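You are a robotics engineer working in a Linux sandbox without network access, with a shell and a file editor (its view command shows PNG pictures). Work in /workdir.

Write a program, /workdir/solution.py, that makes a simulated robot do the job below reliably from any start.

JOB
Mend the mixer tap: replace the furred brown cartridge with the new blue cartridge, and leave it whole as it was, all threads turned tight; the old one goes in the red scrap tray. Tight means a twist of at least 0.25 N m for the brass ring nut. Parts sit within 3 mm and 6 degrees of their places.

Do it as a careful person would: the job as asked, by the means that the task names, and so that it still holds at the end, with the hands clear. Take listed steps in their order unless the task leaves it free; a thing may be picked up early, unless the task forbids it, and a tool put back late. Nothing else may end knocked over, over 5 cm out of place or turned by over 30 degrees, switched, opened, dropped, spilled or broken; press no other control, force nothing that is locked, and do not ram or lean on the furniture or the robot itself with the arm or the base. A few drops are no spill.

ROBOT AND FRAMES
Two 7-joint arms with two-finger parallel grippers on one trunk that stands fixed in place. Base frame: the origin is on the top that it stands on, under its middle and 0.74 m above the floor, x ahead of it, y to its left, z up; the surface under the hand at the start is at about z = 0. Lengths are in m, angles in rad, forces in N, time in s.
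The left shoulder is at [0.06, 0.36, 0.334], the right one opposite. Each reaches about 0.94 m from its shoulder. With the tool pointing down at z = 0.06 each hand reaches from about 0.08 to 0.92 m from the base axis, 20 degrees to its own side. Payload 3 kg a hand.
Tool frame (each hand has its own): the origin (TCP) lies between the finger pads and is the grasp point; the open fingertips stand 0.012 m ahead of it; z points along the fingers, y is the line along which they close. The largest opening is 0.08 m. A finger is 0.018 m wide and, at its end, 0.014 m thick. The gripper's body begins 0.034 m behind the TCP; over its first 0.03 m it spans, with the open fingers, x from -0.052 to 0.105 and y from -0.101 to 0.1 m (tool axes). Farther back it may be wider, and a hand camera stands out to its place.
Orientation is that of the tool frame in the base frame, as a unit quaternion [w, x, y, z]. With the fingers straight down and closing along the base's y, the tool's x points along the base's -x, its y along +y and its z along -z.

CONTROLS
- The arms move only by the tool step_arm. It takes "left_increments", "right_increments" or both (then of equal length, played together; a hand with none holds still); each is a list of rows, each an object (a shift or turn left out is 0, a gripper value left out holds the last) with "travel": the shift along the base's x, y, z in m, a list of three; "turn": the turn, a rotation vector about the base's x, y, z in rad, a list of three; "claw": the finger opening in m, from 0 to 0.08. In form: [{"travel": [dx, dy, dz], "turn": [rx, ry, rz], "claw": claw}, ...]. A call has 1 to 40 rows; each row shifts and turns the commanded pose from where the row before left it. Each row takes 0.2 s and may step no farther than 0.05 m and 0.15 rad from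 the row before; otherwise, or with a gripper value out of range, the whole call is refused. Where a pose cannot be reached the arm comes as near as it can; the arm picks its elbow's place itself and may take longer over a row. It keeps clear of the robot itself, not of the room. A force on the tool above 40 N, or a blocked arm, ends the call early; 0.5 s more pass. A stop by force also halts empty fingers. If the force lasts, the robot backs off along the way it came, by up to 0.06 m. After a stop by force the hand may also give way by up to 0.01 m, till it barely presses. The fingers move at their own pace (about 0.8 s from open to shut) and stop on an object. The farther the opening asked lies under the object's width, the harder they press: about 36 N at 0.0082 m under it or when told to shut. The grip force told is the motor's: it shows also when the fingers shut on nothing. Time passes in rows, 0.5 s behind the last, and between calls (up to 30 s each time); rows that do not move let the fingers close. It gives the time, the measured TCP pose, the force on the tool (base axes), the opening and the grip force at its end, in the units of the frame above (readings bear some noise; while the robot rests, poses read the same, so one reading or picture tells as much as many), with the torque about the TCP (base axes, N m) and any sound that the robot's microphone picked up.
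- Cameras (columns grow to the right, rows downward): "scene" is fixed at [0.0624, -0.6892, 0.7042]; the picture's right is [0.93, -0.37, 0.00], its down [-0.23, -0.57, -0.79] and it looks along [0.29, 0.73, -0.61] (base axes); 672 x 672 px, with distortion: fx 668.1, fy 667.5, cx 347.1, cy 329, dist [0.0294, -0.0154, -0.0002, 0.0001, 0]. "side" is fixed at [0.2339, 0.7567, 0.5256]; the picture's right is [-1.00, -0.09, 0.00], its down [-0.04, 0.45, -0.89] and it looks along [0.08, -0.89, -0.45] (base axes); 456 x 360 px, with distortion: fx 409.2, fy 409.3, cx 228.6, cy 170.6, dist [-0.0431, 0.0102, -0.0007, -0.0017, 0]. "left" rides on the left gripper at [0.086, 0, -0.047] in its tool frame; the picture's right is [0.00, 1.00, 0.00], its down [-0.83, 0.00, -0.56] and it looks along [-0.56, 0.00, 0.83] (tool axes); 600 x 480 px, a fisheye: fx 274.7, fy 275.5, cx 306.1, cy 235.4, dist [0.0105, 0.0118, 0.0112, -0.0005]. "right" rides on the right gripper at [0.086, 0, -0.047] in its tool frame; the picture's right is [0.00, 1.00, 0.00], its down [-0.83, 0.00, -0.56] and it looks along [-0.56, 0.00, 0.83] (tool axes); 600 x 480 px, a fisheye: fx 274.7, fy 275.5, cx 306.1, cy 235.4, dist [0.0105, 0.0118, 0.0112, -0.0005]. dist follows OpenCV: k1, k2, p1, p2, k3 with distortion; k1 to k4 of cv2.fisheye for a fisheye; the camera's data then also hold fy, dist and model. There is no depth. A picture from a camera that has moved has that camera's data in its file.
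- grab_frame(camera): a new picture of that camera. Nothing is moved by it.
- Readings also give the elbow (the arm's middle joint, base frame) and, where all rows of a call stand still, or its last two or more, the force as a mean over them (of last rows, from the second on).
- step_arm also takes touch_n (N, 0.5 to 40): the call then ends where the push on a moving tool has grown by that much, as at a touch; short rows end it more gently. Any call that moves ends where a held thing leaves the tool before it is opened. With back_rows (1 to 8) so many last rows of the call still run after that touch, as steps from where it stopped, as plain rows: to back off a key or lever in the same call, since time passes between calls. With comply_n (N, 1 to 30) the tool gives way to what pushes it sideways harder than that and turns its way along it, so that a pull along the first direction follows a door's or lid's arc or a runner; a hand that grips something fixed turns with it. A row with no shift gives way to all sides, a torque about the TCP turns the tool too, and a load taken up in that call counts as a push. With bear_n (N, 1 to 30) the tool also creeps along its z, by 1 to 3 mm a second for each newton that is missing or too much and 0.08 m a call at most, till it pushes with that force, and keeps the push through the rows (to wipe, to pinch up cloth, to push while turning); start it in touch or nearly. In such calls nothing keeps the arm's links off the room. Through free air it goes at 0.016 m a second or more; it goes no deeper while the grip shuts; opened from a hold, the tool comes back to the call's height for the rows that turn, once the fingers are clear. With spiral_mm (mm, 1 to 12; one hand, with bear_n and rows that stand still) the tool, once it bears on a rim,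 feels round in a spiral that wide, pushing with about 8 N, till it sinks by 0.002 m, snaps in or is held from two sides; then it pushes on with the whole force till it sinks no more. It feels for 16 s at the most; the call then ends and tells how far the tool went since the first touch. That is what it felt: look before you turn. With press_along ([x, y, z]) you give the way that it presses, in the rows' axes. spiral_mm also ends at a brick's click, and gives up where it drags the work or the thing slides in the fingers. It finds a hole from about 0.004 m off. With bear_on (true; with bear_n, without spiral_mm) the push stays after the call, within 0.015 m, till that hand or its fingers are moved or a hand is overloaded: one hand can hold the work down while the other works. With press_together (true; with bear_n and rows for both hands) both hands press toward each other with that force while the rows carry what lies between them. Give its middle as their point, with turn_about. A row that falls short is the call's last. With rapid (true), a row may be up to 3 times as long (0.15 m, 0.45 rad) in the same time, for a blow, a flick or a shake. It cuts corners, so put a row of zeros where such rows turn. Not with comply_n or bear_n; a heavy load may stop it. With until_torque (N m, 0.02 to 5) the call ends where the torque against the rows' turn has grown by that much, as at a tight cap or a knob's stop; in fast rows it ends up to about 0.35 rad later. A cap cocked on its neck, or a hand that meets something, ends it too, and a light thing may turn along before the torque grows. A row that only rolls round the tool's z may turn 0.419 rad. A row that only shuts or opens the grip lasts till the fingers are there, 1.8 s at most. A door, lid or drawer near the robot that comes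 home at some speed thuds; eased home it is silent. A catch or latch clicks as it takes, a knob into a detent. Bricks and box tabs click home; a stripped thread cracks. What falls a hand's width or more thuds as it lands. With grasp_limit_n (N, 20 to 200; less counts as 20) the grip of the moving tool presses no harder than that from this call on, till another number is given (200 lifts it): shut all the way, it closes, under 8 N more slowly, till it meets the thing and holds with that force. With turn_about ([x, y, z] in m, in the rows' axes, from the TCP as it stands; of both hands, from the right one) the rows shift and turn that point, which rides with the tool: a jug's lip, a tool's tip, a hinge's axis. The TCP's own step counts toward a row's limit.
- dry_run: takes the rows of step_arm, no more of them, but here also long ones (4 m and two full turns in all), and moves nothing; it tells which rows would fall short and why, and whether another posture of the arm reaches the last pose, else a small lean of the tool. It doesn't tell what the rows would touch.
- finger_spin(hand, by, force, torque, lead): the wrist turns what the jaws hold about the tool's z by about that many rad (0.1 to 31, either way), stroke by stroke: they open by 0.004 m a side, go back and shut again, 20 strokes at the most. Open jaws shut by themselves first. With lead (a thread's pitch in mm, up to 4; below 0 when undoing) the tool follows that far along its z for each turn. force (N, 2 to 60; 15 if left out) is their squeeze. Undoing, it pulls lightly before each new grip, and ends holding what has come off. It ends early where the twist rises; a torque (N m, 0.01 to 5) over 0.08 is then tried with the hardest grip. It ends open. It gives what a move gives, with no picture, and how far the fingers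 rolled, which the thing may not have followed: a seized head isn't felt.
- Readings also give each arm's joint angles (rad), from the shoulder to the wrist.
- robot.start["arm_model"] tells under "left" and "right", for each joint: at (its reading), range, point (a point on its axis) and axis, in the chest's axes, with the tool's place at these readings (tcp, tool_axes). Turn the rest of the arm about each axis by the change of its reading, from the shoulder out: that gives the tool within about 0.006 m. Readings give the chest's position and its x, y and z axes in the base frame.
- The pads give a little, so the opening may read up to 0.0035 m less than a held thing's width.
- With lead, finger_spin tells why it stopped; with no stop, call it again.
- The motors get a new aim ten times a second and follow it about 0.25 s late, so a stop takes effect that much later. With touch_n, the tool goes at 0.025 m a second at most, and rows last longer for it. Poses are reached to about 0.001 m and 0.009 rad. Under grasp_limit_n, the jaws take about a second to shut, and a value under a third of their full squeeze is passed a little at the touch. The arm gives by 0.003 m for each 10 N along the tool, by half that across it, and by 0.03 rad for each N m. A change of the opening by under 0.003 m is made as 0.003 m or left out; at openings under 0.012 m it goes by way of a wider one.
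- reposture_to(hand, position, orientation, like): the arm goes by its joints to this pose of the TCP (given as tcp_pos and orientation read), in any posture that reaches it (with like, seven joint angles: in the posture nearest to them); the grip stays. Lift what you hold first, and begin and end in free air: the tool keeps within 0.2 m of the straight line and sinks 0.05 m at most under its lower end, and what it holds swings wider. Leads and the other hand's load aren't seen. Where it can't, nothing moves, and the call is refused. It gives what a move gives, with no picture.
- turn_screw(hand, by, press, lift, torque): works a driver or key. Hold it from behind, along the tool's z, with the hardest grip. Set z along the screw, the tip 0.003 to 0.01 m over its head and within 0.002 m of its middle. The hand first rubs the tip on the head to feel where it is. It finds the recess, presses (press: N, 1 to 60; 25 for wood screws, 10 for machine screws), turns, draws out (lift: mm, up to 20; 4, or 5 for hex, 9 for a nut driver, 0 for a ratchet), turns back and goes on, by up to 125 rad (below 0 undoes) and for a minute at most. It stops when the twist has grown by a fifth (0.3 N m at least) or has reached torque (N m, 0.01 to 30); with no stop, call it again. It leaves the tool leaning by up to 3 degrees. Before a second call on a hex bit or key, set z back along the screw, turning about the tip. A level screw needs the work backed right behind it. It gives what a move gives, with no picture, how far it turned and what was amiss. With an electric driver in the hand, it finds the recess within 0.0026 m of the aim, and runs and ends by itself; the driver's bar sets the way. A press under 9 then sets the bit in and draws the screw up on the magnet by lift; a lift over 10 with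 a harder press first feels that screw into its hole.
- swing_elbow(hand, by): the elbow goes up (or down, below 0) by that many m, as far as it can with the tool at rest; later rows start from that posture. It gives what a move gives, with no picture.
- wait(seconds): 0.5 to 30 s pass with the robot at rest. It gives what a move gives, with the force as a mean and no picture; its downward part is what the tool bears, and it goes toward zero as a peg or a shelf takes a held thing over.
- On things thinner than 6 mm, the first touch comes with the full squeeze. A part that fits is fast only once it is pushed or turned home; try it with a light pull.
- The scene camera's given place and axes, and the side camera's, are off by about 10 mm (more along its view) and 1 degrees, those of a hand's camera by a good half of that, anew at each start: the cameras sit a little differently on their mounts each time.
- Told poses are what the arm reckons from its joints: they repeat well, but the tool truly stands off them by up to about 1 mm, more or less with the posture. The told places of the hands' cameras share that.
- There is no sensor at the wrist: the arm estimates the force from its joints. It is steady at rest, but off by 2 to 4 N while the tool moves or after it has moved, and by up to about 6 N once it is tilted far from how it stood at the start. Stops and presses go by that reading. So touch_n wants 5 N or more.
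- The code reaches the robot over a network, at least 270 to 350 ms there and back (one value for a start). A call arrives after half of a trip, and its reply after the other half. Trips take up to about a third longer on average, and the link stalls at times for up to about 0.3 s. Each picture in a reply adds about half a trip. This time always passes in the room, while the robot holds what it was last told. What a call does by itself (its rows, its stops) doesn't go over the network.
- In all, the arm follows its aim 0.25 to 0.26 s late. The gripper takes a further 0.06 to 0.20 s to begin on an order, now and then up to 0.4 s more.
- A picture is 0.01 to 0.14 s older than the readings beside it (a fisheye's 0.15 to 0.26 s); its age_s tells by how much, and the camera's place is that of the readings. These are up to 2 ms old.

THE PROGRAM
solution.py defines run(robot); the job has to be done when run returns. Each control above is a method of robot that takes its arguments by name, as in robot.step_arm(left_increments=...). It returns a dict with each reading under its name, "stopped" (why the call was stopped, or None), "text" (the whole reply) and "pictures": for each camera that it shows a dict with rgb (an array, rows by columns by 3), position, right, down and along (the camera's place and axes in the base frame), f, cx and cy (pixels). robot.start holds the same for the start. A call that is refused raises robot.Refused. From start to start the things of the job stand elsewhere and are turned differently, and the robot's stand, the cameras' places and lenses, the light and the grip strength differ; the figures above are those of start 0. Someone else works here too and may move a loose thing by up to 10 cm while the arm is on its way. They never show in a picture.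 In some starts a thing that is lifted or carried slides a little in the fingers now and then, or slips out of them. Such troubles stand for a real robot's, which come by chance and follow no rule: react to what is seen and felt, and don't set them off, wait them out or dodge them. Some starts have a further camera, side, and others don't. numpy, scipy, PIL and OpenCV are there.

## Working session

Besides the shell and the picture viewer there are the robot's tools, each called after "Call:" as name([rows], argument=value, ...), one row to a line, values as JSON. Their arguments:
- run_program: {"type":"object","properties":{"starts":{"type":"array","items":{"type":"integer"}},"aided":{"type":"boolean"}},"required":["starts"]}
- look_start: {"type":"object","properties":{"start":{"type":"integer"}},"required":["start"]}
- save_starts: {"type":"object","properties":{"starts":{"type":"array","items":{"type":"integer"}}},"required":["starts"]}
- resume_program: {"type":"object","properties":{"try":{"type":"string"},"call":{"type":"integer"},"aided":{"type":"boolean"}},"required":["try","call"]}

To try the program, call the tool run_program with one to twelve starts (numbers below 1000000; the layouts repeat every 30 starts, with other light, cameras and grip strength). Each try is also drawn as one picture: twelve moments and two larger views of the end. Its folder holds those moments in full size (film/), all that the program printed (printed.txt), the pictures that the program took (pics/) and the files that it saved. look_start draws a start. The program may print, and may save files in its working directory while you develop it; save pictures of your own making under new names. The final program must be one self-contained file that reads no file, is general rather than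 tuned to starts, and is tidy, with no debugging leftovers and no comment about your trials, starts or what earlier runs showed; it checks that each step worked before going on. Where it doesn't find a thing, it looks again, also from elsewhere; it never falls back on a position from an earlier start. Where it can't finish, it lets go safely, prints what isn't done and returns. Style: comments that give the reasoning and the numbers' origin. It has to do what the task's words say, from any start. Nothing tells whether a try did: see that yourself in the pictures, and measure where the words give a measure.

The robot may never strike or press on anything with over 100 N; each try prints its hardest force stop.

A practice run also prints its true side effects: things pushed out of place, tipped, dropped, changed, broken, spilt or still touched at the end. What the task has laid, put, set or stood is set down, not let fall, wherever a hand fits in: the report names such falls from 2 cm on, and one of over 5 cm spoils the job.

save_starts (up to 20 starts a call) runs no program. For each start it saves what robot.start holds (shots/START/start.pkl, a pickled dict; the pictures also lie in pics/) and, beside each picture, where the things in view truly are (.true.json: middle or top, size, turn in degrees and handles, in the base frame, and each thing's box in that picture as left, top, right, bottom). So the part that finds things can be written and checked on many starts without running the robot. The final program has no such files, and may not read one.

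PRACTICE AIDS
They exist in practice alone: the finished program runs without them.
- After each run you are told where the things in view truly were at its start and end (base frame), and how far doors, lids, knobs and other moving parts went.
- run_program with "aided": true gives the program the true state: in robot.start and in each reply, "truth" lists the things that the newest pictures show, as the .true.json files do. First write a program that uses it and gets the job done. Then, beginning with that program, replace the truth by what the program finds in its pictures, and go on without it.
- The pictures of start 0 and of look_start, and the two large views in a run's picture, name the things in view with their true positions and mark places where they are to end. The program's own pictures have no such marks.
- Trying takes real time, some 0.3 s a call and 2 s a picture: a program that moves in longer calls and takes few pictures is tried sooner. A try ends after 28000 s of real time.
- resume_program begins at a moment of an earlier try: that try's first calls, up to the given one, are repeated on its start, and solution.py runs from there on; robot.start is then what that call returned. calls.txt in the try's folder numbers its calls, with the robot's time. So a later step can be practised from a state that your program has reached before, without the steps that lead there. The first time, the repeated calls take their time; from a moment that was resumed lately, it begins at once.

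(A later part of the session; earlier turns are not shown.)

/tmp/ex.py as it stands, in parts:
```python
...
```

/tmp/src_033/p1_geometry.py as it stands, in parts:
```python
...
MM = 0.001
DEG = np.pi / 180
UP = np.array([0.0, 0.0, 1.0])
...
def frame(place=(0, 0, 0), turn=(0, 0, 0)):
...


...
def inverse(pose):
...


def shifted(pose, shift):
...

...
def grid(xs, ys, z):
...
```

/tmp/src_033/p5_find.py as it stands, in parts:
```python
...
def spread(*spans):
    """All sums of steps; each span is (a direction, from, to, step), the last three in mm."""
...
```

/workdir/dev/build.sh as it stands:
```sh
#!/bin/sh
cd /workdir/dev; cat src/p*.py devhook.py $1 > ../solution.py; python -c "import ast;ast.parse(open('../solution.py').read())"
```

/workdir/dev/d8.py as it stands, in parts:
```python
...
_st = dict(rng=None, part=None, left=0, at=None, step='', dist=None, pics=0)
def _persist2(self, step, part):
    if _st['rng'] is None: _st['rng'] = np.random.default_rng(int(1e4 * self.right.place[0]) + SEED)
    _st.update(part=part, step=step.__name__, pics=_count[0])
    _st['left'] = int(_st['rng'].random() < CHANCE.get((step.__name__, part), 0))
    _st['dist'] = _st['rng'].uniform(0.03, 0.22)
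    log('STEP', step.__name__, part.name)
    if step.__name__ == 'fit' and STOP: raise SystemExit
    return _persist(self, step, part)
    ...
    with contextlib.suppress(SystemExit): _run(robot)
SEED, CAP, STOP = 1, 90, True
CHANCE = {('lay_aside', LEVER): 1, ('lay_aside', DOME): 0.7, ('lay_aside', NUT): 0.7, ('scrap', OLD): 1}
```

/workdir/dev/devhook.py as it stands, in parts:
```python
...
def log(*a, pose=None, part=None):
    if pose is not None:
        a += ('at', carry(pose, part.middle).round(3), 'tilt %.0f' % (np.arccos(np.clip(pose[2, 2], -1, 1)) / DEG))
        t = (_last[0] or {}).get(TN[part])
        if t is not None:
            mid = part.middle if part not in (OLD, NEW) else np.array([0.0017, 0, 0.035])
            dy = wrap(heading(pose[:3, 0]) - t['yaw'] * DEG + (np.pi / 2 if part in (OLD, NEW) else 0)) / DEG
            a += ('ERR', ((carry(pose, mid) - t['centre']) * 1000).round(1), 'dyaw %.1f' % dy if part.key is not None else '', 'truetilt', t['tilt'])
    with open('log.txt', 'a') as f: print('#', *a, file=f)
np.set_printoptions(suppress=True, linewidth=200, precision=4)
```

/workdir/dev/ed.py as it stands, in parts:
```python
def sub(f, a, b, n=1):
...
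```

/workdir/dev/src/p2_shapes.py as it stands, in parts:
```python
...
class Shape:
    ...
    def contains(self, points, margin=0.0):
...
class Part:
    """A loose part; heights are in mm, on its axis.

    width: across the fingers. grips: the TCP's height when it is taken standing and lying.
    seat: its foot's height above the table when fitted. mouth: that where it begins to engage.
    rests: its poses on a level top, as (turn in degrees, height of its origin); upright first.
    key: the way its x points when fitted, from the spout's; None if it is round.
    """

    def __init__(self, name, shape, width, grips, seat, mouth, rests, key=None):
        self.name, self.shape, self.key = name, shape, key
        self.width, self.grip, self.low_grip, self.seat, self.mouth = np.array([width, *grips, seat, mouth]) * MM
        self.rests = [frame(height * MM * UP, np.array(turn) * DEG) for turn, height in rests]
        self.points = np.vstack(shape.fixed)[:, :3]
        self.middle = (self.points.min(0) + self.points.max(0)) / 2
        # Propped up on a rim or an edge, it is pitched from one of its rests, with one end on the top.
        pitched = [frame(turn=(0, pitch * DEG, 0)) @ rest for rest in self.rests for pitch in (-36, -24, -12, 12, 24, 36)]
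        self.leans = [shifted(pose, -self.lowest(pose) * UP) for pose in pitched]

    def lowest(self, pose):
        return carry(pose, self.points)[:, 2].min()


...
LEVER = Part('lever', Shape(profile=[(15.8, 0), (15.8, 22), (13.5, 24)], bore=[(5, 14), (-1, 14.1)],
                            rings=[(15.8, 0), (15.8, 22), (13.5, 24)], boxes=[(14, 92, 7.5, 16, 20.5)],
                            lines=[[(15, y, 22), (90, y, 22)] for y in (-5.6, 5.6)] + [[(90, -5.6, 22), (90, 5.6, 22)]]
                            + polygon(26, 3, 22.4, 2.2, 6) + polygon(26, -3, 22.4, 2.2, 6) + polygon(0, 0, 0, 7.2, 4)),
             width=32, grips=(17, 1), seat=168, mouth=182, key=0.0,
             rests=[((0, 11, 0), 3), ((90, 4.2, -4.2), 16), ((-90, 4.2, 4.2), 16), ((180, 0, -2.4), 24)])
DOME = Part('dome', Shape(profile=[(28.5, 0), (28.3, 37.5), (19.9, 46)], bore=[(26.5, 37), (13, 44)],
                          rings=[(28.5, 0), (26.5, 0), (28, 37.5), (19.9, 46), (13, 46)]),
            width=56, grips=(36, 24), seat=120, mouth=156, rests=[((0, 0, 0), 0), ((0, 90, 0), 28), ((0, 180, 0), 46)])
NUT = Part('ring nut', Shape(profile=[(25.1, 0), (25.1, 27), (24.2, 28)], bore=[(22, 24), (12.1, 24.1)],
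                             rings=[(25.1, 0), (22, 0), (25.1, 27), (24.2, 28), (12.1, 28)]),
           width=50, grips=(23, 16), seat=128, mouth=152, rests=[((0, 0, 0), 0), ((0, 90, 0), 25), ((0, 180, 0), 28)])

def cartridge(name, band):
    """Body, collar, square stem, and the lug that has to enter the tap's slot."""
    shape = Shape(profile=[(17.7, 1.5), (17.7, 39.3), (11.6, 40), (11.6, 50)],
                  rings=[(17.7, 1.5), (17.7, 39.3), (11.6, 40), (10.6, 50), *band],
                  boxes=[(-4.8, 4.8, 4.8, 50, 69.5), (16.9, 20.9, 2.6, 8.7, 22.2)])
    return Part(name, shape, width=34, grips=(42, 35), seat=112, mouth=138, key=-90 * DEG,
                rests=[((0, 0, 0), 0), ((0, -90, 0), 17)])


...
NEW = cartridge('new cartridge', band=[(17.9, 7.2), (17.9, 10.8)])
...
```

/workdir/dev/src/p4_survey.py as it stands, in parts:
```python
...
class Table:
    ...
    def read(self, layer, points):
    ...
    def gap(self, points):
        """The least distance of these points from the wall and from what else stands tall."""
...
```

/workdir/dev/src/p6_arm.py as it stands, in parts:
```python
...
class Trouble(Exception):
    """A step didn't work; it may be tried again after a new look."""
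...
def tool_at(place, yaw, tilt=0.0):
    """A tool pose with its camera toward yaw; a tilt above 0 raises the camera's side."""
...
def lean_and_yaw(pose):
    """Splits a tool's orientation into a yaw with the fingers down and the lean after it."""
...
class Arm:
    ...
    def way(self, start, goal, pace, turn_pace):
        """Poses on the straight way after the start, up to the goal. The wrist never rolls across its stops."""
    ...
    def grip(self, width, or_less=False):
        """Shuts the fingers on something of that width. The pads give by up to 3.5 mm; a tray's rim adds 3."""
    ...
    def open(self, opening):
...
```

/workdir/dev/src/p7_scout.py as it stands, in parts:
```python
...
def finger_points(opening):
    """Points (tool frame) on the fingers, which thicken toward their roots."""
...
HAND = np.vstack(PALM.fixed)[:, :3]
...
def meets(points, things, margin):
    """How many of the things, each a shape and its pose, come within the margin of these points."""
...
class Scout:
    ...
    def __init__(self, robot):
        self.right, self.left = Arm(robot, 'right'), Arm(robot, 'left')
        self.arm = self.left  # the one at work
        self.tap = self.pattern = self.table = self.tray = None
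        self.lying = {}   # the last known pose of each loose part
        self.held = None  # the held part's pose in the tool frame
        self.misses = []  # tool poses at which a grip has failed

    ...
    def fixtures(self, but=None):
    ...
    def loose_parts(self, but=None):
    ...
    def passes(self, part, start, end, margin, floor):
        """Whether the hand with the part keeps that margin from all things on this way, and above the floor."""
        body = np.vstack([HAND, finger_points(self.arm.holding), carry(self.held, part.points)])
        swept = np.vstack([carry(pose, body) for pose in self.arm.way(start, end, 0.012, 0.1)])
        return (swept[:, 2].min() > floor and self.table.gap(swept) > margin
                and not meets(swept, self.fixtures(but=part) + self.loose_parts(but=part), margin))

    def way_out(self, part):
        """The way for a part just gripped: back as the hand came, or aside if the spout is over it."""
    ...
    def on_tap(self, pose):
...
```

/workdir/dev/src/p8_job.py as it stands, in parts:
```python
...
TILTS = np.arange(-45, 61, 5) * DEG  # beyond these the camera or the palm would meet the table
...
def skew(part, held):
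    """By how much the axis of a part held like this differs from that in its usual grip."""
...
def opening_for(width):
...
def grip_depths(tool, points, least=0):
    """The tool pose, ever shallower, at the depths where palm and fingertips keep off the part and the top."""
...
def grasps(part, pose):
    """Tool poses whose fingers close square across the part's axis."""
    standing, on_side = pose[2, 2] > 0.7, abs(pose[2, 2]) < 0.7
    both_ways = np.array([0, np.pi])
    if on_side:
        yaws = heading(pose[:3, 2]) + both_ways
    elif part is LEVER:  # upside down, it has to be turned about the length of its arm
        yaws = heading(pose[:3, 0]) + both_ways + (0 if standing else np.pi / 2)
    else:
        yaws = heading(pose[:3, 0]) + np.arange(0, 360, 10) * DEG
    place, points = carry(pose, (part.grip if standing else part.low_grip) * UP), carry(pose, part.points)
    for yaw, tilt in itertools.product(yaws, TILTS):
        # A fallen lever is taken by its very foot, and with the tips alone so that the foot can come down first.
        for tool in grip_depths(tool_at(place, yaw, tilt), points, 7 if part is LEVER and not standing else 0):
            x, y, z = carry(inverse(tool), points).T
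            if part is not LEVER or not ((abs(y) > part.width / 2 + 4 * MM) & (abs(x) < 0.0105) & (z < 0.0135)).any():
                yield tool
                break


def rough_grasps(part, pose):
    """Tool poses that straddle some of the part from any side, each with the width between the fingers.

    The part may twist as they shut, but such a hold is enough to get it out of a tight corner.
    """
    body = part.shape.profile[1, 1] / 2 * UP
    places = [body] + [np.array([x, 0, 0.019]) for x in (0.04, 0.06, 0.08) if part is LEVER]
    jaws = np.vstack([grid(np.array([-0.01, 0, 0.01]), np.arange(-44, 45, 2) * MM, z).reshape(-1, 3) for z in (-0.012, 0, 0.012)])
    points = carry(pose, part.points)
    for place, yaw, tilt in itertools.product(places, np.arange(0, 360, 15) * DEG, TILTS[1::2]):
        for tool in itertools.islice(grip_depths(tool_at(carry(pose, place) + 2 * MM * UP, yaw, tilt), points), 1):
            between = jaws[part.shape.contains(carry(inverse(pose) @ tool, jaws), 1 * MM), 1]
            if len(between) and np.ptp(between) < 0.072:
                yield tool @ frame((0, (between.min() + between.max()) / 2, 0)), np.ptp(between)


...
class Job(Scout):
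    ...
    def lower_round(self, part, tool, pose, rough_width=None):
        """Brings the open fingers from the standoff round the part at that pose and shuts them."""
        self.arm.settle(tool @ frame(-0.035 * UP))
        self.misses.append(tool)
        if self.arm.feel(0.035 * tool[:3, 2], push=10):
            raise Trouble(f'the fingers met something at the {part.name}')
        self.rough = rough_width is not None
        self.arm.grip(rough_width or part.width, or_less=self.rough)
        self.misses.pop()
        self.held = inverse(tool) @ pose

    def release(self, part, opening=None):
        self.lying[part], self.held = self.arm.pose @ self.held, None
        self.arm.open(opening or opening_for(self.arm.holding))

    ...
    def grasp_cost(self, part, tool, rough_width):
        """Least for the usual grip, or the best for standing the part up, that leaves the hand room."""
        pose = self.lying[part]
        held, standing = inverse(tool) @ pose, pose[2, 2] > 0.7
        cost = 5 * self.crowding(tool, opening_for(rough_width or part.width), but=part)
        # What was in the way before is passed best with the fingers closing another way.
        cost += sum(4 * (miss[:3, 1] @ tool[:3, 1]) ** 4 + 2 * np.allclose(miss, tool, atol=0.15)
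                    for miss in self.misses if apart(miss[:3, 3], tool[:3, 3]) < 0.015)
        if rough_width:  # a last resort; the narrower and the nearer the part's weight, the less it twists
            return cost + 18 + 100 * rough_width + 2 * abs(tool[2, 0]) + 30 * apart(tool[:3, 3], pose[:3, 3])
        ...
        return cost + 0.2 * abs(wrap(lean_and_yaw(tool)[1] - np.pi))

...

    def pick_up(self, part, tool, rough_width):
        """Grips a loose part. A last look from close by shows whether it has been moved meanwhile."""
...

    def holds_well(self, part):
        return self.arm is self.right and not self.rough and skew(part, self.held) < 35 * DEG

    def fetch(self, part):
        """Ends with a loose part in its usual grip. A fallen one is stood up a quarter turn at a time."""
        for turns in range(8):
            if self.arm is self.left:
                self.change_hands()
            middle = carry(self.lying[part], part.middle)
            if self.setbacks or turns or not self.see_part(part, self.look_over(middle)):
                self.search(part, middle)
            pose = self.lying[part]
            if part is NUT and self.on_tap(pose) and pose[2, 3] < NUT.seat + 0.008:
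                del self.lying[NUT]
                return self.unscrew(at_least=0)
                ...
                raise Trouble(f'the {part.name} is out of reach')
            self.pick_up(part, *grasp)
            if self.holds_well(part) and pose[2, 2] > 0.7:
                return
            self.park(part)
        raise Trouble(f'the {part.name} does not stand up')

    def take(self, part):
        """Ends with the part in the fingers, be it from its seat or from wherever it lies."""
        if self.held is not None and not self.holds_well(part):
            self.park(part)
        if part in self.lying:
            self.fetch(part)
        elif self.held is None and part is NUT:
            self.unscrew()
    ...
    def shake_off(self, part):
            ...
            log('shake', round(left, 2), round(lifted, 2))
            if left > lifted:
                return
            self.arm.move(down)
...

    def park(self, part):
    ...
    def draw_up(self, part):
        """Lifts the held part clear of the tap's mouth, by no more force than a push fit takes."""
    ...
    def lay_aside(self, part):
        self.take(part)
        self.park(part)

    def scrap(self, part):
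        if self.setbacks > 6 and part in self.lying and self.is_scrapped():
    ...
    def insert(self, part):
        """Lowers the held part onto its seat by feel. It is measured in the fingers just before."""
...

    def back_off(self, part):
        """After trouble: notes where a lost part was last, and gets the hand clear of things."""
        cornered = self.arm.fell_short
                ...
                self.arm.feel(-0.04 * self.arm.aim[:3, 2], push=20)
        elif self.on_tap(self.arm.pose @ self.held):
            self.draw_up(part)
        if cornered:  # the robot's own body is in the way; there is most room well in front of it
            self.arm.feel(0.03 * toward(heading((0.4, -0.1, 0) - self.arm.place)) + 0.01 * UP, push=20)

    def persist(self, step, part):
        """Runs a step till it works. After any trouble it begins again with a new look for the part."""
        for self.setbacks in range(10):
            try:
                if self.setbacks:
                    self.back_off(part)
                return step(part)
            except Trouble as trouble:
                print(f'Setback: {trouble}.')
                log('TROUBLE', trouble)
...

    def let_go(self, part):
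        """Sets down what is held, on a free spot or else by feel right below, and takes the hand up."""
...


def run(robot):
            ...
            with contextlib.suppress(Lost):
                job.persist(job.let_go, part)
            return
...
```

```bash
cd /workdir/runs; cat 0[23]*/log.txt | grep '^# shake' | awk '{ if ($4>=$3) print "cling",$3,$4; else print "left",$3,$4}' | sort | uniq -c | sort -k2,2 -k4,4n | awk '{printf "%s %s/%s x%s; ", $2,$3,$4,$1}'; echo; python /tmp/slips.py 27 | head -50
```

```text
cling 0.01/0.02 x2; cling 0.0/0.03 x1; cling 0.02/0.03 x1; cling 0.01/0.03 x2; cling 0.06/0.06 x1; cling 0.06/0.07 x2; cling 0.06/0.08 x1; cling 0.08/0.11 x1; cling 0.09/0.11 x1; cling 0.08/0.12 x1; cling 0.09/0.12 x1; cling 0.08/0.13 x1; cling 0.09/0.13 x1; cling 0.06/0.15 x1; cling 0.09/0.15 x1; cling 0.07/0.16 x1; cling 0.11/0.16 x1; cling 0.16/0.16 x1; cling 0.06/0.17 x1; cling 0.14/0.17 x2; cling 0.07/0.18 x1; cling 0.08/0.18 x1; cling 0.06/0.19 x1; cling 0.09/0.21 x1; cling 0.02/0.22 x1; cling 0.08/0.22 x1; cling 0.09/0.24 x1; cling 0.06/0.25 x1; cling 0.1/0.26 x1; cling 0.06/0.28 x1; cling 0.1/0.28 x1; left 0.04/0.02 x2; left 0.1/0.04 x1; left 0.13/0.04 x1; left 0.15/0.04 x1; left 0.25/0.04 x1; left 0.22/0.04 x2; left 0.08/0.05 x1; left 0.09/0.05 x1; left 0.13/0.05 x1; left 0.27/0.05 x1; left 0.08/0.06 x1; left 0.1/0.06 x1; left 0.19/0.06 x1; left 0.24/0.06 x1; left 0.28/0.06 x1; left 0.29/0.06 x1; left 0.3/0.06 x1; left 0.26/0.06 x2; left 0.2/0.07 x1; left 0.25/0.07 x1; left 0.27/0.07 x1; left 0.32/0.07 x1; left 0.33/0.07 x1; left 0.26/0.07 x2; left 0.28/0.07 x2; left 0.29/0.07 x3; left 0.25/0.08 x1; left 0.26/0.08 x1; left 0.28/0.08 x1; left 0.3/0.08 x1; left 0.23/0.08 x2; left 0.29/0.08 x2; left 0.33/0.08 x2; left 0.27/0.08 x4; left 0.31/0.08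 x4; left 0.1/0.09 x1; left 0.14/0.09 x1; left 0.23/0.09 x1; left 0.26/0.09 x1; left 0.27/0.09 x1; left 0.3/0.09 x2; left 0.29/0.09 x4; left 0.28/0.09 x5; left 0.21/0.1 x1; left 0.22/0.1 x1; left 0.26/0.1 x1; left 0.27/0.1 x1; left 0.29/0.1 x1; left 0.31/0.1 x2; left 0.28/0.1 x3; left 0.25/0.11 x1; left 0.27/0.11 x1; left 0.28/0.11 x1; left 0.3/0.11 x1; left 0.31/0.11 x1; left 0.32/0.11 x1; left 0.32/0.12 x1; 
027_start43 inj lever hand [ 0.39 -0.    0.25] -> ([0.346, 0.016, 0.181], 0) FAIL
027_start43 inj dome hand [0.38 0.02 0.25] -> ([0.366, 0.027, 0.169], 36) FAIL
027_start45 inj ringnut hand [ 0.45 -0.19  0.34] -> ([0.438, -0.169, 0.014], 0) OK
027_start45 inj oldcartridge hand [ 0.35 -0.06  0.25] -> ([0.348, -0.063, 0.147], 0) OK
027_start45 inj lever hand [ 0.42 -0.3   0.25] -> ([0.43, -0.217, 0.008], 11) OK
027_start47 inj lever hand [ 0.24 -0.13  0.25] -> ([0.283, -0.142, 0.045], 179) FAIL
027_start48 inj lever hand [ 0.34 -0.08  0.25] -> ([0.37, 0.037, 0.029], 159) FAIL
027_start49 inj lever hand [ 0.42 -0.16  0.25] -> ([0.339, -0.133, 0.012], 179) FAIL
027_start61 inj lever hand [ 0.39 -0.02  0.25] -> ([0.376, -0.028, 0.177], 16) FAIL
027_start61 inj newcartridge hand [0.37 0.03 0.25] -> ([0.35, 0.156, 0.018], 89) FAIL
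027_start61 NAT newcartridge hand [ 0.6  -0.45  0.07] -> ([0.617, -0.455, 0.017], 90) FAIL
028_start60 NAT oldcartridge hand [0.27 0.02 0.25] -> ([0.291, 0.021, 0.157], 80) FAIL
028_start65 NAT ringnut hand [ 0.38 -0.38  0.19] -> ([0.37, -0.487, 0.014], 180) OK
028_start65 NAT dome hand [ 0.45 -0.3   0.09] -> ([0.454, -0.283, 0.023], 0) OK
028_start70 NAT dome hand [ 0.47 -0.37  0.09] -> ([0.451, -0.474, 0.023], 180) OK
028_start71 NAT dome hand [ 0.55 -0.25  0.08] -> ([0.557, -0.226, 0.023], 0) OK
028_start77 NAT dome hand [ 0.5  -0.43  0.07] -> ([0.496, -0.433, 0.023], 0) OK
032_start65 NAT oldcartridge hand [0.3  0.1  0.25] -> ([0.356, 0.237, 0.018], 90) FAIL
032_start73 NAT dome hand [ 0.49 -0.27  0.18] -> ([0.492, -0.219, 0.023], 0) OK
032_start74 NAT oldcartridge hand [0.24 0.12 0.25] -> ([0.023, 0.091, 0.016], 90) FAIL
032_start75 NAT dome hand [ 0.45 -0.46  0.06] -> ([0.453, -0.457, 0.023], 0) FAIL
032_start75 NAT dome hand [ 0.45 -0.46  0.25] -> ([0.406, -0.674, 0.028], 89) FAIL
032_start90 NAT ringnut hand [ 0.49 -0.28  0.13] -> ([0.547, -0.417, 0.014], 180) OK
032_start90 NAT ringnut hand [ 0.51 -0.38  0.25] -> ([0.525, -0.457, 0.014], 0) OK
032_start90 NAT ringnut hand [ 0.49 -0.28  0.23] -> ([0.46, -0.279, 0.025], 90) OK
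032_start90 NAT ringnut hand [ 0.49 -0.28  0.25] -> ([0.49, -0.392, 0.014], 180) OK
033_start101 NAT dome hand [ 0.55 -0.25  0.16] -> ([0.547, -0.121, 0.023], 180) OK
033_start93 NAT dome hand [0.33 0.01 0.23] -> ([0.331, 0.013, 0.144], 0) OK
033_start96 NAT lever hand [ 0.34 -0.14  0.22] -> ([0.37, -0.093, 0.032], 90) FAIL
036_start120 inj lever hand [ 0.36 -0.17  0.21] -> ([0.429, -0.123, 0.013], 90) FAIL
036_start120 NAT lever hand [ 0.36 -0.17  0.21] -> ([0.429, -0.123, 0.013], 90) FAIL
036_start120 NAT lever hand [ 0.39 -0.14  0.07] -> ([0.42, -0.105, 0.012], 179) FAIL
036_start120 NAT lever hand [ 0.4  -0.23  0.07] -> ([0.338, -0.266, 0.012], 179) FAIL
036_start120 inj dome hand [ 0.3  -0.05  0.23] -> ([0.28, 0.005, 0.169], 35) FAIL
036_start120 NAT dome hand [ 0.3  -0.05  0.23] -> ([0.28, 0.005, 0.169], 35) FAIL
036_start120 inj oldcartridge hand [ 0.29 -0.04  0.27] -> ([0.45, -0.203, 0.016], 90) FAIL
036_start120 NAT oldcartridge hand [ 0.29 -0.04  0.27] -> ([0.45, -0.203, 0.016], 90) FAIL
036_start121 inj dome hand [ 0.42 -0.08  0.23] -> ([0.375, -0.005, 0.168], 35) FAIL
036_start121 NAT dome hand [ 0.42 -0.08  0.23] -> ([0.375, -0.005, 0.168], 35) FAIL
036_start121 inj ringnut hand [ 0.39 -0.07  0.22] -> ([0.543, -0.045, 0.014], 180) FAIL
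036_start121 NAT ringnut hand [ 0.39 -0.07  0.22] -> ([0.543, -0.045, 0.014], 180) FAIL
036_start121 inj oldcartridge hand [ 0.37 -0.06  0.27] -> ([0.376, 0.23, 0.02], 90) FAIL
036_start121 NAT oldcartridge hand [ 0.37 -0.06  0.27] -> ([0.376, 0.23, 0.02], 90) FAIL
036_start122 inj lever hand [0.38 0.04 0.22] -> ([0.491, -0.016, 0.012], 179) FAIL
036_start122 NAT lever hand [0.38 0.04 0.22] -> ([0.491, -0.016, 0.012], 179) FAIL
036_start122 inj dome hand [ 0.37 -0.01  0.23] -> ([0.349, 0.067, 0.056], 0) FAIL
036_start122 NAT dome hand [ 0.37 -0.01  0.23] -> ([0.349, 0.067, 0.056], 0) FAIL
036_start122 inj ringnut hand [ 0.35 -0.05  0.22] -> ([0.344, 0.006, 0.047], 0) FAIL
036_start122 NAT ringnut hand [ 0.35 -0.05  0.22] -> ([0.344, 0.006, 0.047], 0) FAIL
036_start122 inj oldcartridge hand [0.34 0.07 0.26] -> ([0.341, -0.076, 0.016], 90) FAIL
```

```bash
cd /workdir/dev; cp -r src /tmp/src_036; python - <<'EOF'
from ed import sub
sub('p7', '''        swept = np.vstack([carry(pose, body) for pose in self.arm.way(start, end, 0.012, 0.1)])
        return (swept[:, 2].min() > floor and self.table.gap(swept) > margin
                and not meets(swept, self.fixtures(but=part) + self.loose_parts(but=part), margin))
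''', '''        things = self.fixtures(but=part) + self.loose_parts(but=part)
        return all(points[:, 2].min() > floor and self.table.gap(points) > margin and not meets(points, things, margin)
                   for points in (carry(pose, body) for pose in self.arm.way(start, end, 0.012, 0.1)))
''')
sub('p7', '''        self.held = None  # the held part's pose in the tool frame
''', '''        self.load = None  # the part last gripped
        self.held = None  # its pose in the tool frame, while it is in the fingers
''')
sub('p2', '''    key: the way its x points when fitted, from the spout's; None if it is round.
    """

    def __init__(self, name, shape, width, grips, seat, mouth, rests, key=None):
        self.name, self.shape, self.key = name, shape, key
''', '''    holds: (x, z) of places where it can be pinched when there is no room for a proper grip.
    key: the way its x points when fitted, from the spout's; None if it is round.
    """

    def __init__(self, name, shape, width, grips, seat, mouth, rests, holds, key=None):
        self.name, self.shape, self.key = name, shape, key
        self.holds = np.insert(holds, 1, 0, axis=1) * MM
''')
sub('p2', '''grips=(17, 1), seat=168, mouth=182, key=0.0,
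''', '''grips=(17, 0), seat=168, mouth=182, key=0.0, holds=[(0, 11), (40, 19), (60, 19), (80, 19)],
''')
sub('p2', '''seat=120, mouth=156, rests=''', '''seat=120, mouth=156, holds=[(0, 19)],
            rests=''')
sub('p2', '''seat=128, mouth=152, rests=''', '''seat=128, mouth=152, holds=[(0, 14)],
           rests=''')
sub('p2', '''mouth=138, key=-90 * DEG,
''', '''mouth=138, key=-90 * DEG, holds=[(0, 20), (0, 62)],
''')
sub('p8', '''(abs(x) < 0.0105) & (z < 0.0135)''', '''(abs(x) < 0.0125) & (z < 0.0135)''')
sub('p8', '''    body = part.shape.profile[1, 1] / 2 * UP
    places = [body] + [np.array([x, 0, 0.019]) for x in (0.04, 0.06, 0.08) if part is LEVER]
    jaws = np.vstack([grid(np.array([-0.01, 0, 0.01]), np.arange(-44, 45, 2) * MM, z).reshape(-1, 3) for z in (-0.012, 0, 0.012)])
    points = carry(pose, part.points)
    for place, yaw, tilt in itertools.product(places, np.arange(0, 360, 15) * DEG, TILTS[1::2]):
        for tool in itertools.islice(grip_depths(tool_at(carry(pose, place) + 2 * MM * UP, yaw, tilt), points), 1):
            between = jaws[part.shape.contains(carry(inverse(pose) @ tool, jaws), 1 * MM), 1]
            if len(between) and np.ptp(between) < 0.072:
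                yield tool @ frame((0, (between.min() + between.max()) / 2, 0)), np.ptp(between)
''', '''    jaws = spread(((1, 0, 0), -12, 12, 6), ((0, 1, 0), -76, 76, 2), (UP, -18, 12, 6))  # where the fingers sweep
    pads = (abs(jaws[:, 0]) < 7 * MM) & (abs(jaws[:, 2]) < 7 * MM)
    points = carry(pose, part.points)
    for place, yaw, tilt in itertools.product(carry(pose, part.holds), np.arange(0, 360, 15) * DEG, TILTS[1::2]):
        for tool in itertools.islice(grip_depths(tool_at(place + 2 * MM * UP, yaw, tilt), points), 1):
            inside = part.shape.contains(carry(inverse(pose) @ tool, jaws), 1 * MM)
            between, pinched = jaws[inside, 1], jaws[inside & pads, 1]
            if len(pinched) > 5 and np.ptp(between) < min(np.ptp(pinched) + 9 * MM, 0.073):
                yield tool @ frame((0, (between.min() + between.max()) / 2, 0)), np.ptp(between) + 3 * MM
''')
sub('p8', '''        self.held = inverse(tool) @ pose

    def release(self, part, opening=None):
        self.lying[part], self.held = self.arm.pose @ self.held, None
''', '''        self.load, self.held = part, inverse(tool) @ pose

    def release(self, opening=None):
        self.lying[self.load], self.held = self.arm.pose @ self.held, None
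''')
EOF
grep -n "release(" src/*.py; cat ed.py; cat /tmp/b1.sh; cat /tmp/mk.py
```

```text
src/p8_job.py:106:    def release(self, opening=None):
src/p8_job.py:254:        self.release(part)
src/p8_job.py:309:            self.release(part)
src/p8_job.py:318:        self.release(NUT, NUT.width + 0.012)
src/p8_job.py:345:        self.release(NUT)
src/p8_job.py:449:        self.release(NUT)
src/p8_job.py:474:        self.release(part)
src/p8_job.py:526:            self.release(part)
def sub(f, a, b, n=1):
    f = __import__('glob').glob('/workdir/dev/src/' + f + '*')[0]
    s = open(f).read(); assert s.count(a) >= 1, (f, a)
    assert n == 0 or s.count(a) == 1, ('many', f, a)
    open(f, 'w').write(s.replace(a, b))
python /tmp/b1.py 0 & python /tmp/b1.py 1; wait
python - <<EOF2
import pickle,numpy as np
R=sum((pickle.load(open('/tmp/b1_%d.pkl'%k,'rb')) for k in (0,1)),[])
for n in ('lever','dome','ring nut','old cartridge'):
    c=np.array([r[4] for r in R if r[1]==n]); print(n,len(c),'none',(c==99).sum(),'crowd>=3',((c>=3)&(c<99)).sum(),'clear',(c<3).sum())
import collections; print(collections.Counter(r[5] for r in R))
if '$1':
  for r in R:
    if r[4]>=float('$1' or 0): print(r[0][-3:],*r[1:4],round(r[4],1),r[5],r[6][:2])
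EOF2
exec(open('/tmp/ex.py').read())
sys.path.insert(0,'/tmp')
src=open('/tmp/map1.py').read().split("if __name__")[0].split('from h import *')[1]; exec(src)
def log(*a,**k): pass
def fake(run):
    vs,tap=survey(run); j=Job.__new__(Job); j.tap=tap; j.table=Table(vs,tap); j.lying={}; j.misses=[]; j.held=None; j.tray=None
    for side,o in (('right',-1),('left',1)):
        a=Arm.__new__(Arm); a.side=side; a.outward=o; a.shoulder=np.array([0.06,0.36*o,0.334]); a.can_go=lambda *g: True; a.aim=tool_at((0.3,0,0.3),np.pi); setattr(j,side,a)
    j.arm=j.right
    return j
```

```bash
cd /workdir/dev; sed -i 's/self\.release(part)/self.release()/; s/self\.release(NUT)/self.release()/; s/self\.release(NUT, /self.release(/' src/p8_job.py; python - <<'EOF'
from ed import sub
sub('p8', '''    def holds_well(self, part):
        return self.arm is self.right and not self.rough and skew(part, self.held) < 35 * DEG

    def fetch(self, part):
        """Ends with a loose part in its usual grip. A fallen one is stood up a quarter turn at a time."""
        for turns in range(8):
''', '''    def holds_well(self, part):
        return self.arm is self.right and self.load is part and not self.rough and skew(part, self.held) < 35 * DEG

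    def in_the_way(self, part, tool, rough_width):
        """A standing part that this grip of a fallen one would touch, or None."""
        points = carry(tool, np.vstack([HAND, finger_points(opening_for(rough_width or part.width))]))
        return next((other for other, pose in self.lying.items() if self.lying[part][2, 2] < 0.7 < pose[2, 2]
                     and meets(points, [(other.shape, pose)], 4 * MM)), None)

    def fetch(self, part, to_fit):
        """Stands a fallen part up, a quarter turn at a time. One that is to be fitted ends in its usual grip."""
        parked = False
        for turns in range(8):
''')
sub('p8', '''            pose = self.lying[part]
            if part is NUT and self.on_tap(pose) and pose[2, 3] < NUT.seat + 0.008:
''', '''            pose = self.lying[part]
            standing = pose[2, 2] > 0.7
            if parked and standing and not to_fit:
                return
            if part is NUT and self.on_tap(pose) and pose[2, 3] < NUT.seat + 0.008:
''')
sub('p8', '''            self.pick_up(part, *grasp)
            if self.holds_well(part) and pose[2, 2] > 0.7:
                return
            self.park(part)
        raise Trouble(f'the {part.name} does not stand up')

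    def take(self, part):
        """Ends with the part in the fingers, be it from its seat or from wherever it lies."""
        if self.held is not None and not self.holds_well(part):
            self.park(part)
        if part in self.lying:
            self.fetch(part)
''', '''            neighbour = self.in_the_way(part, *grasp)
            if neighbour is not None:
                self.lay_aside(neighbour)
                continue
            self.pick_up(part, *grasp)
            if standing and self.holds_well(part):
                return
            self.park(part)
            parked = True
        raise Trouble(f'the {part.name} does not stand up')

    def take(self, part, to_fit=True):
        """Takes the part into the fingers, be it from its seat or from wherever it lies."""
        if self.held is not None and not self.holds_well(part):
            self.park(self.load)
        if part in self.lying:
            self.fetch(part, to_fit)
''')
sub('p8', '''        self.take(part)
        self.park(part)

    def scrap''', '''        self.take(part, to_fit=False)
        if self.held is not None:
            self.park(part)

    def scrap''')
sub('p8', '''            if left > lifted:
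''', '''            if lifted < max(left, 0.05):  # under that, neither fits: it has toppled
''')
sub('p8', '''    def back_off(self, part):
''', '''    def back_off(self):
''')
sub('p8', '''                self.lying[part], self.held = self.arm.pose @ self.held, None
            if self.arm.place[2]''', '''                self.lying[self.load], self.held = self.arm.pose @ self.held, None
            if self.arm.place[2]''')
sub('p8', '''        elif self.on_tap(self.arm.pose @ self.held):
            self.draw_up(part)
''', '''        elif self.on_tap(self.arm.pose @ self.held):
            self.draw_up(self.load)
''')
sub('p8', '''    def persist(self, step, part):
        """Runs a step till it works. After any trouble it begins again with a new look for the part."""
        for self.setbacks in range(10):
            try:
                if self.setbacks:
                    self.back_off(part)
                return step(part)
            except Trouble as trouble:
''', '''    def persist(self, step, *parts):
        """Runs a step till it works. After any trouble it begins again with a new look for the part."""
        for self.setbacks in range(10):
            try:
                if self.setbacks:
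                    self.back_off()
                return step(*parts)
            except Lost:
                raise
            except Exception as trouble:  # also a picture that defeats the arithmetic; the next one may not
''')
sub('p8', '''    def let_go(self, part):''', '''    def let_go(self):''')
sub('p8', '''            self.park(part)
        self.back_off(part)
''', '''            self.park(self.load)
        self.back_off()
''')
sub('p8', '''job.persist(job.let_go, part)''', '''job.persist(job.let_go)''')
sub('p8', '''    def pick_up(self, part, tool, rough_width):''', '''    def pick_up(self, part, tool, rough_width):''')
EOF
python - <<'EOF'
s=open('/workdir/dev/devhook.py').read()
s=s.replace('''    with open('log.txt', 'a') as f: print('#', *a, file=f)''','''    if a[0] == 'TROUBLE' and not isinstance(a[1], Trouble): a += ('BUG', __import__('traceback').format_exc())
    with open('log.txt', 'a') as f: print('#', *a, file=f)''')
open('/workdir/dev/devhook.py','w').write(s)
s=open('/workdir/dev/d8.py').read()
s=s.replace('''def _persist2(self, step, part):
''','''def _persist2(self, step, part=None):
    if part is None: return _persist(self, step)
''')
open('/workdir/dev/d8.py','w').write(s)
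EOF
cat /tmp/b1.py; cat /tmp/ex.py; cat d5.py; cat final.py
```

```text
"""offline benchmark: random resting poses near the tap; is there a safe grip?"""
exec(open('/tmp/mk.py').read())
import h, time, collections
h.log=lambda *a,**k: None
RUNS=['033_start%d'%k for k in (92,95,96,98,100,101,103)]+['032_start74']
def samples(j,run,rng,n):
    out=[]
    tr=next(t for t in (ld(run+'/%03d'%k).truth.get('mixer tap leaflet') for k in range(13)) if t); L=upright(*tr['centre'][:2],0,tr['yaw']*DEG+np.pi/2)
    for part in (LEVER,DOME,NUT,OLD):
        k=0
        while k<n:
            r=min(rng.gamma(2.5,0.055),0.45); p=j.tap[:3,3]*(1,1,0)+r*toward(rng.uniform(0,7))+(0,-0.04,0)
            rest=part.rests[rng.integers(len(part.rests))] if part is not OLD else part.rests[1]
            pose=upright(0,0,0,rng.uniform(0,7))@rest; pose=shifted(pose,p-carry(pose,part.middle)*(1,1,0))
            pts=carry(pose,part.points); on=SLAB.contains(carry(inverse(j.tap),pts*(1,1,0)+0.01*UP))
            if on.all() or on.mean()>0.8: pose=shifted(pose,SLAB_TOP*UP); pts=carry(pose,part.points)
            elif on.any(): continue
            else:
                f=j.table.free(pts)
                if f.min()<0 and f.max()>-0.008: continue
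            if BODY.contains(carry(inverse(j.tap),pts)).any(): continue
            q=carry(inverse(L),pts)
            if ((abs(q[:,1])<0.21)&(q[:,0]>-0.097)).any(): continue
            if pts[:,0].max()>j.table.wall or p[0]<0 or min(np.hypot(p[0],p[1]),np.hypot(p[0]-0.03,abs(p[1])-0.36)-0.03)<0.085: continue
            out.append((part,pose)); k+=1
    return out
if __name__=='__main__':
    res=[]; t0=time.time()
    for run in RUNS[int(sys.argv[1])::2]:
        j=fake(run); rng=np.random.default_rng(int(run[-2:]))
        for part,pose in samples(j,run,rng,12):
            order=[LEVER,DOME,NUT,OLD]
            j.lying={p:upright(0.5,-0.5,0,0) for p in order[:order.index(part)]+[NEW]}; j.lying[part]=pose
            j.arm=j.right; g=j.best_grasp(part); note=''
            if g is None: j.arm=j.left; g=j.best_grasp(part); note='L'
            if g is None: c=99; w=0
            else:
                tool,w=g; c=j.crowding(tool,opening_for(w or part.width),part); note+='r'*bool(w)
                j.arm.aim=tool; j.held=inverse(tool)@pose; j.arm.holding=w or part.width; del j.lying[part]
                t1=time.time(); lifted,end=j.way_out(part); t1=time.time()-t1
                if not np.allclose(end,tool@frame(-STANDOFF*UP)): note+='a'
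                elif t1>0.1: note+='!'
                if note:
                    try: j.placing(part,j.parking())
                    except Trouble: note+='P'
                w=note
            res.append((run,part.name,carry(pose,part.middle).round(3),round(np.arccos(np.clip(pose[2,2],-1,1))/DEG),c,w,carry(inverse(j.tap),carry(pose,part.middle)).round(3),pose))
    pickle.dump(res,open('/tmp/b1_%s.pkl'%sys.argv[1],'wb')); print('time',time.time()-t0)
"""dataset of examine calls"""
import sys, re; sys.path.insert(0,'/workdir/dev')
from h import *
PARTS={'lever':LEVER,'dome':DOME,'ring nut':NUT,'old cartridge':OLD,'new cartridge':NEW}
def examines(run):
    out=[]; pics=[]
    for line in open('/workdir/runs/'+run+'/log.txt'):
        if line.startswith('@'): pics.append(line.split()[1])
        m=re.match(r'# examine (.*?) (\d) ([-\d.]+) at \[(.*?)\] tilt (\d+)(?: ERR \[(.*?)\])?',line)
        if m:
            n=int(m[2]); err=m[6] and np.linalg.norm(np.array(m[6].split(),float))
            out.append(dict(run=run,part=m[1],pics=pics[-n:],score=float(m[3]),at=np.array(m[4].split(),float),tilt=int(m[5]),err=err))
    return out
"""builds ../solution.py without the development hooks and log lines"""
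import ast, glob, re
text = ''.join(open(f).read() for f in sorted(glob.glob('/workdir/dev/src/p*.py')))
lines = text.split('\n')
drop = set()
for node in ast.walk(ast.parse(text)):
    if isinstance(node, ast.Expr) and isinstance(node.value, ast.Call) and getattr(node.value.func, 'id', '') == 'log':
        drop |= set(range(node.lineno - 1, node.end_lineno))
text = '\n'.join(l for i, l in enumerate(lines) if i not in drop).rstrip('\n') + '\n'
text = re.sub(r'\n{4,}', '\n\n\n', text)
ast.parse(text)
assert not re.search(r'(?<![.\w])log\(', text)
open('/workdir/solution.py', 'w').write(text)
print(len(text.split('\n')), 'lines; longest', max(map(len, text.split('\n'))))
```

```bash
cd /workdir/dev; python - <<'EOF'
s=open('/tmp/b1.py').read()
s=s.replace("lifted,end=j.way_out(part)","end=j.way_out(part)[-1]")
open('/tmp/b1.py','w').write(s)
EOF
sed -i 's/j.held=None;/j.held=None; j.load=None;/' /tmp/mk.py; time sh /tmp/b1.sh 2>&1 | tail -12; python - <<'EOF'
exec(open('/tmp/mk.py').read())
for r in LEVER.rests[1:]:
    print([ (round(lean_and_yaw(t)[1]/DEG), round(np.arcsin(t[2,0])/DEG)) for t in grasps(LEVER,shifted(r,(0.4,0,0)))])
EOF
```

```text
time 219.61567378044128
time 236.7850043773651
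lever 96 none 14 crowd>=3 7 clear 75
dome 96 none 4 crowd>=3 2 clear 90
ring nut 96 none 10 crowd>=3 8 clear 78
old cartridge 96 none 7 crowd>=3 6 clear 83
Counter({'': 212, 'r': 76, 0: 35, 'ra': 33, 'a': 14, 'L': 7, 'Lr': 4, 'Lra': 1, '!': 1, 'r!': 1})
[(-90, -20), (-90, -15), (-90, -10), (-90, -5), (-90, 0), (-90, 5), (-90, 10), (-90, 15), (-90, 20), (-90, 25), (-90, 30), (-90, 35), (-90, 40), (-90, 45), (-90, 50), (-90, 55), (-90, 60), (90, -45), (90, -40), (90, -35), (90, -30), (90, -25), (90, -20), (90, -15), (90, -10), (90, -5), (90, 0), (90, 5), (90, 10), (90, 15), (90, 20)]
[(90, -20), (90, -15), (90, -10), (90, -5), (90, 0), (90, 5), (90, 10), (90, 15), (90, 20), (90, 25), (90, 30), (90, 35), (90, 40), (90, 45), (90, 50), (90, 55), (90, 60), (-90, -45), (-90, -40), (-90, -35), (-90, -30), (-90, -25), (-90, -20), (-90, -15), (-90, -10), (-90, -5), (-90, 0), (-90, 5), (-90, 10), (-90, 15), (-90, 20)]
[(90, -45), (90, -40), (90, -35), (90, -30), (90, -25), (90, -20), (90, -15), (90, -10), (90, -5), (90, 0), (90, 5), (90, 10), (90, 15), (90, 20), (90, 25), (90, 30), (90, 35), (90, 40), (90, 45), (90, 50), (90, 55), (90, 60), (-90, -45), (-90, -40), (-90, -35), (-90, -30), (-90, -25), (-90, -20), (-90, -15), (-90, -10), (-90, -5), (-90, 0), (-90, 5), (-90, 10), (-90, 15), (-90, 20), (-90, 25), (-90, 30), (-90, 35), (-90, 40), (-90, 45), (-90, 50), (-90, 55), (-90, 60)]
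real	3m57.582s
user	7m34.234s
sys	0m0.553s
```

```bash
cd /workdir/dev; python - <<'EOF'
s=open('d8.py').read()
i=s.index('SEED, CAP, STOP')
s=s[:i]+"""SEED, CAP, STOP = 2, 110, False
CHANCE = {('fit', NEW): 1, ('fit', NUT): 0.6, ('fit', DOME): 0.6, ('fit', LEVER): 0.8}
"""
open('d8.py','w').write(s)
EOF
./build.sh d8.py
```

```text
(no output)
```

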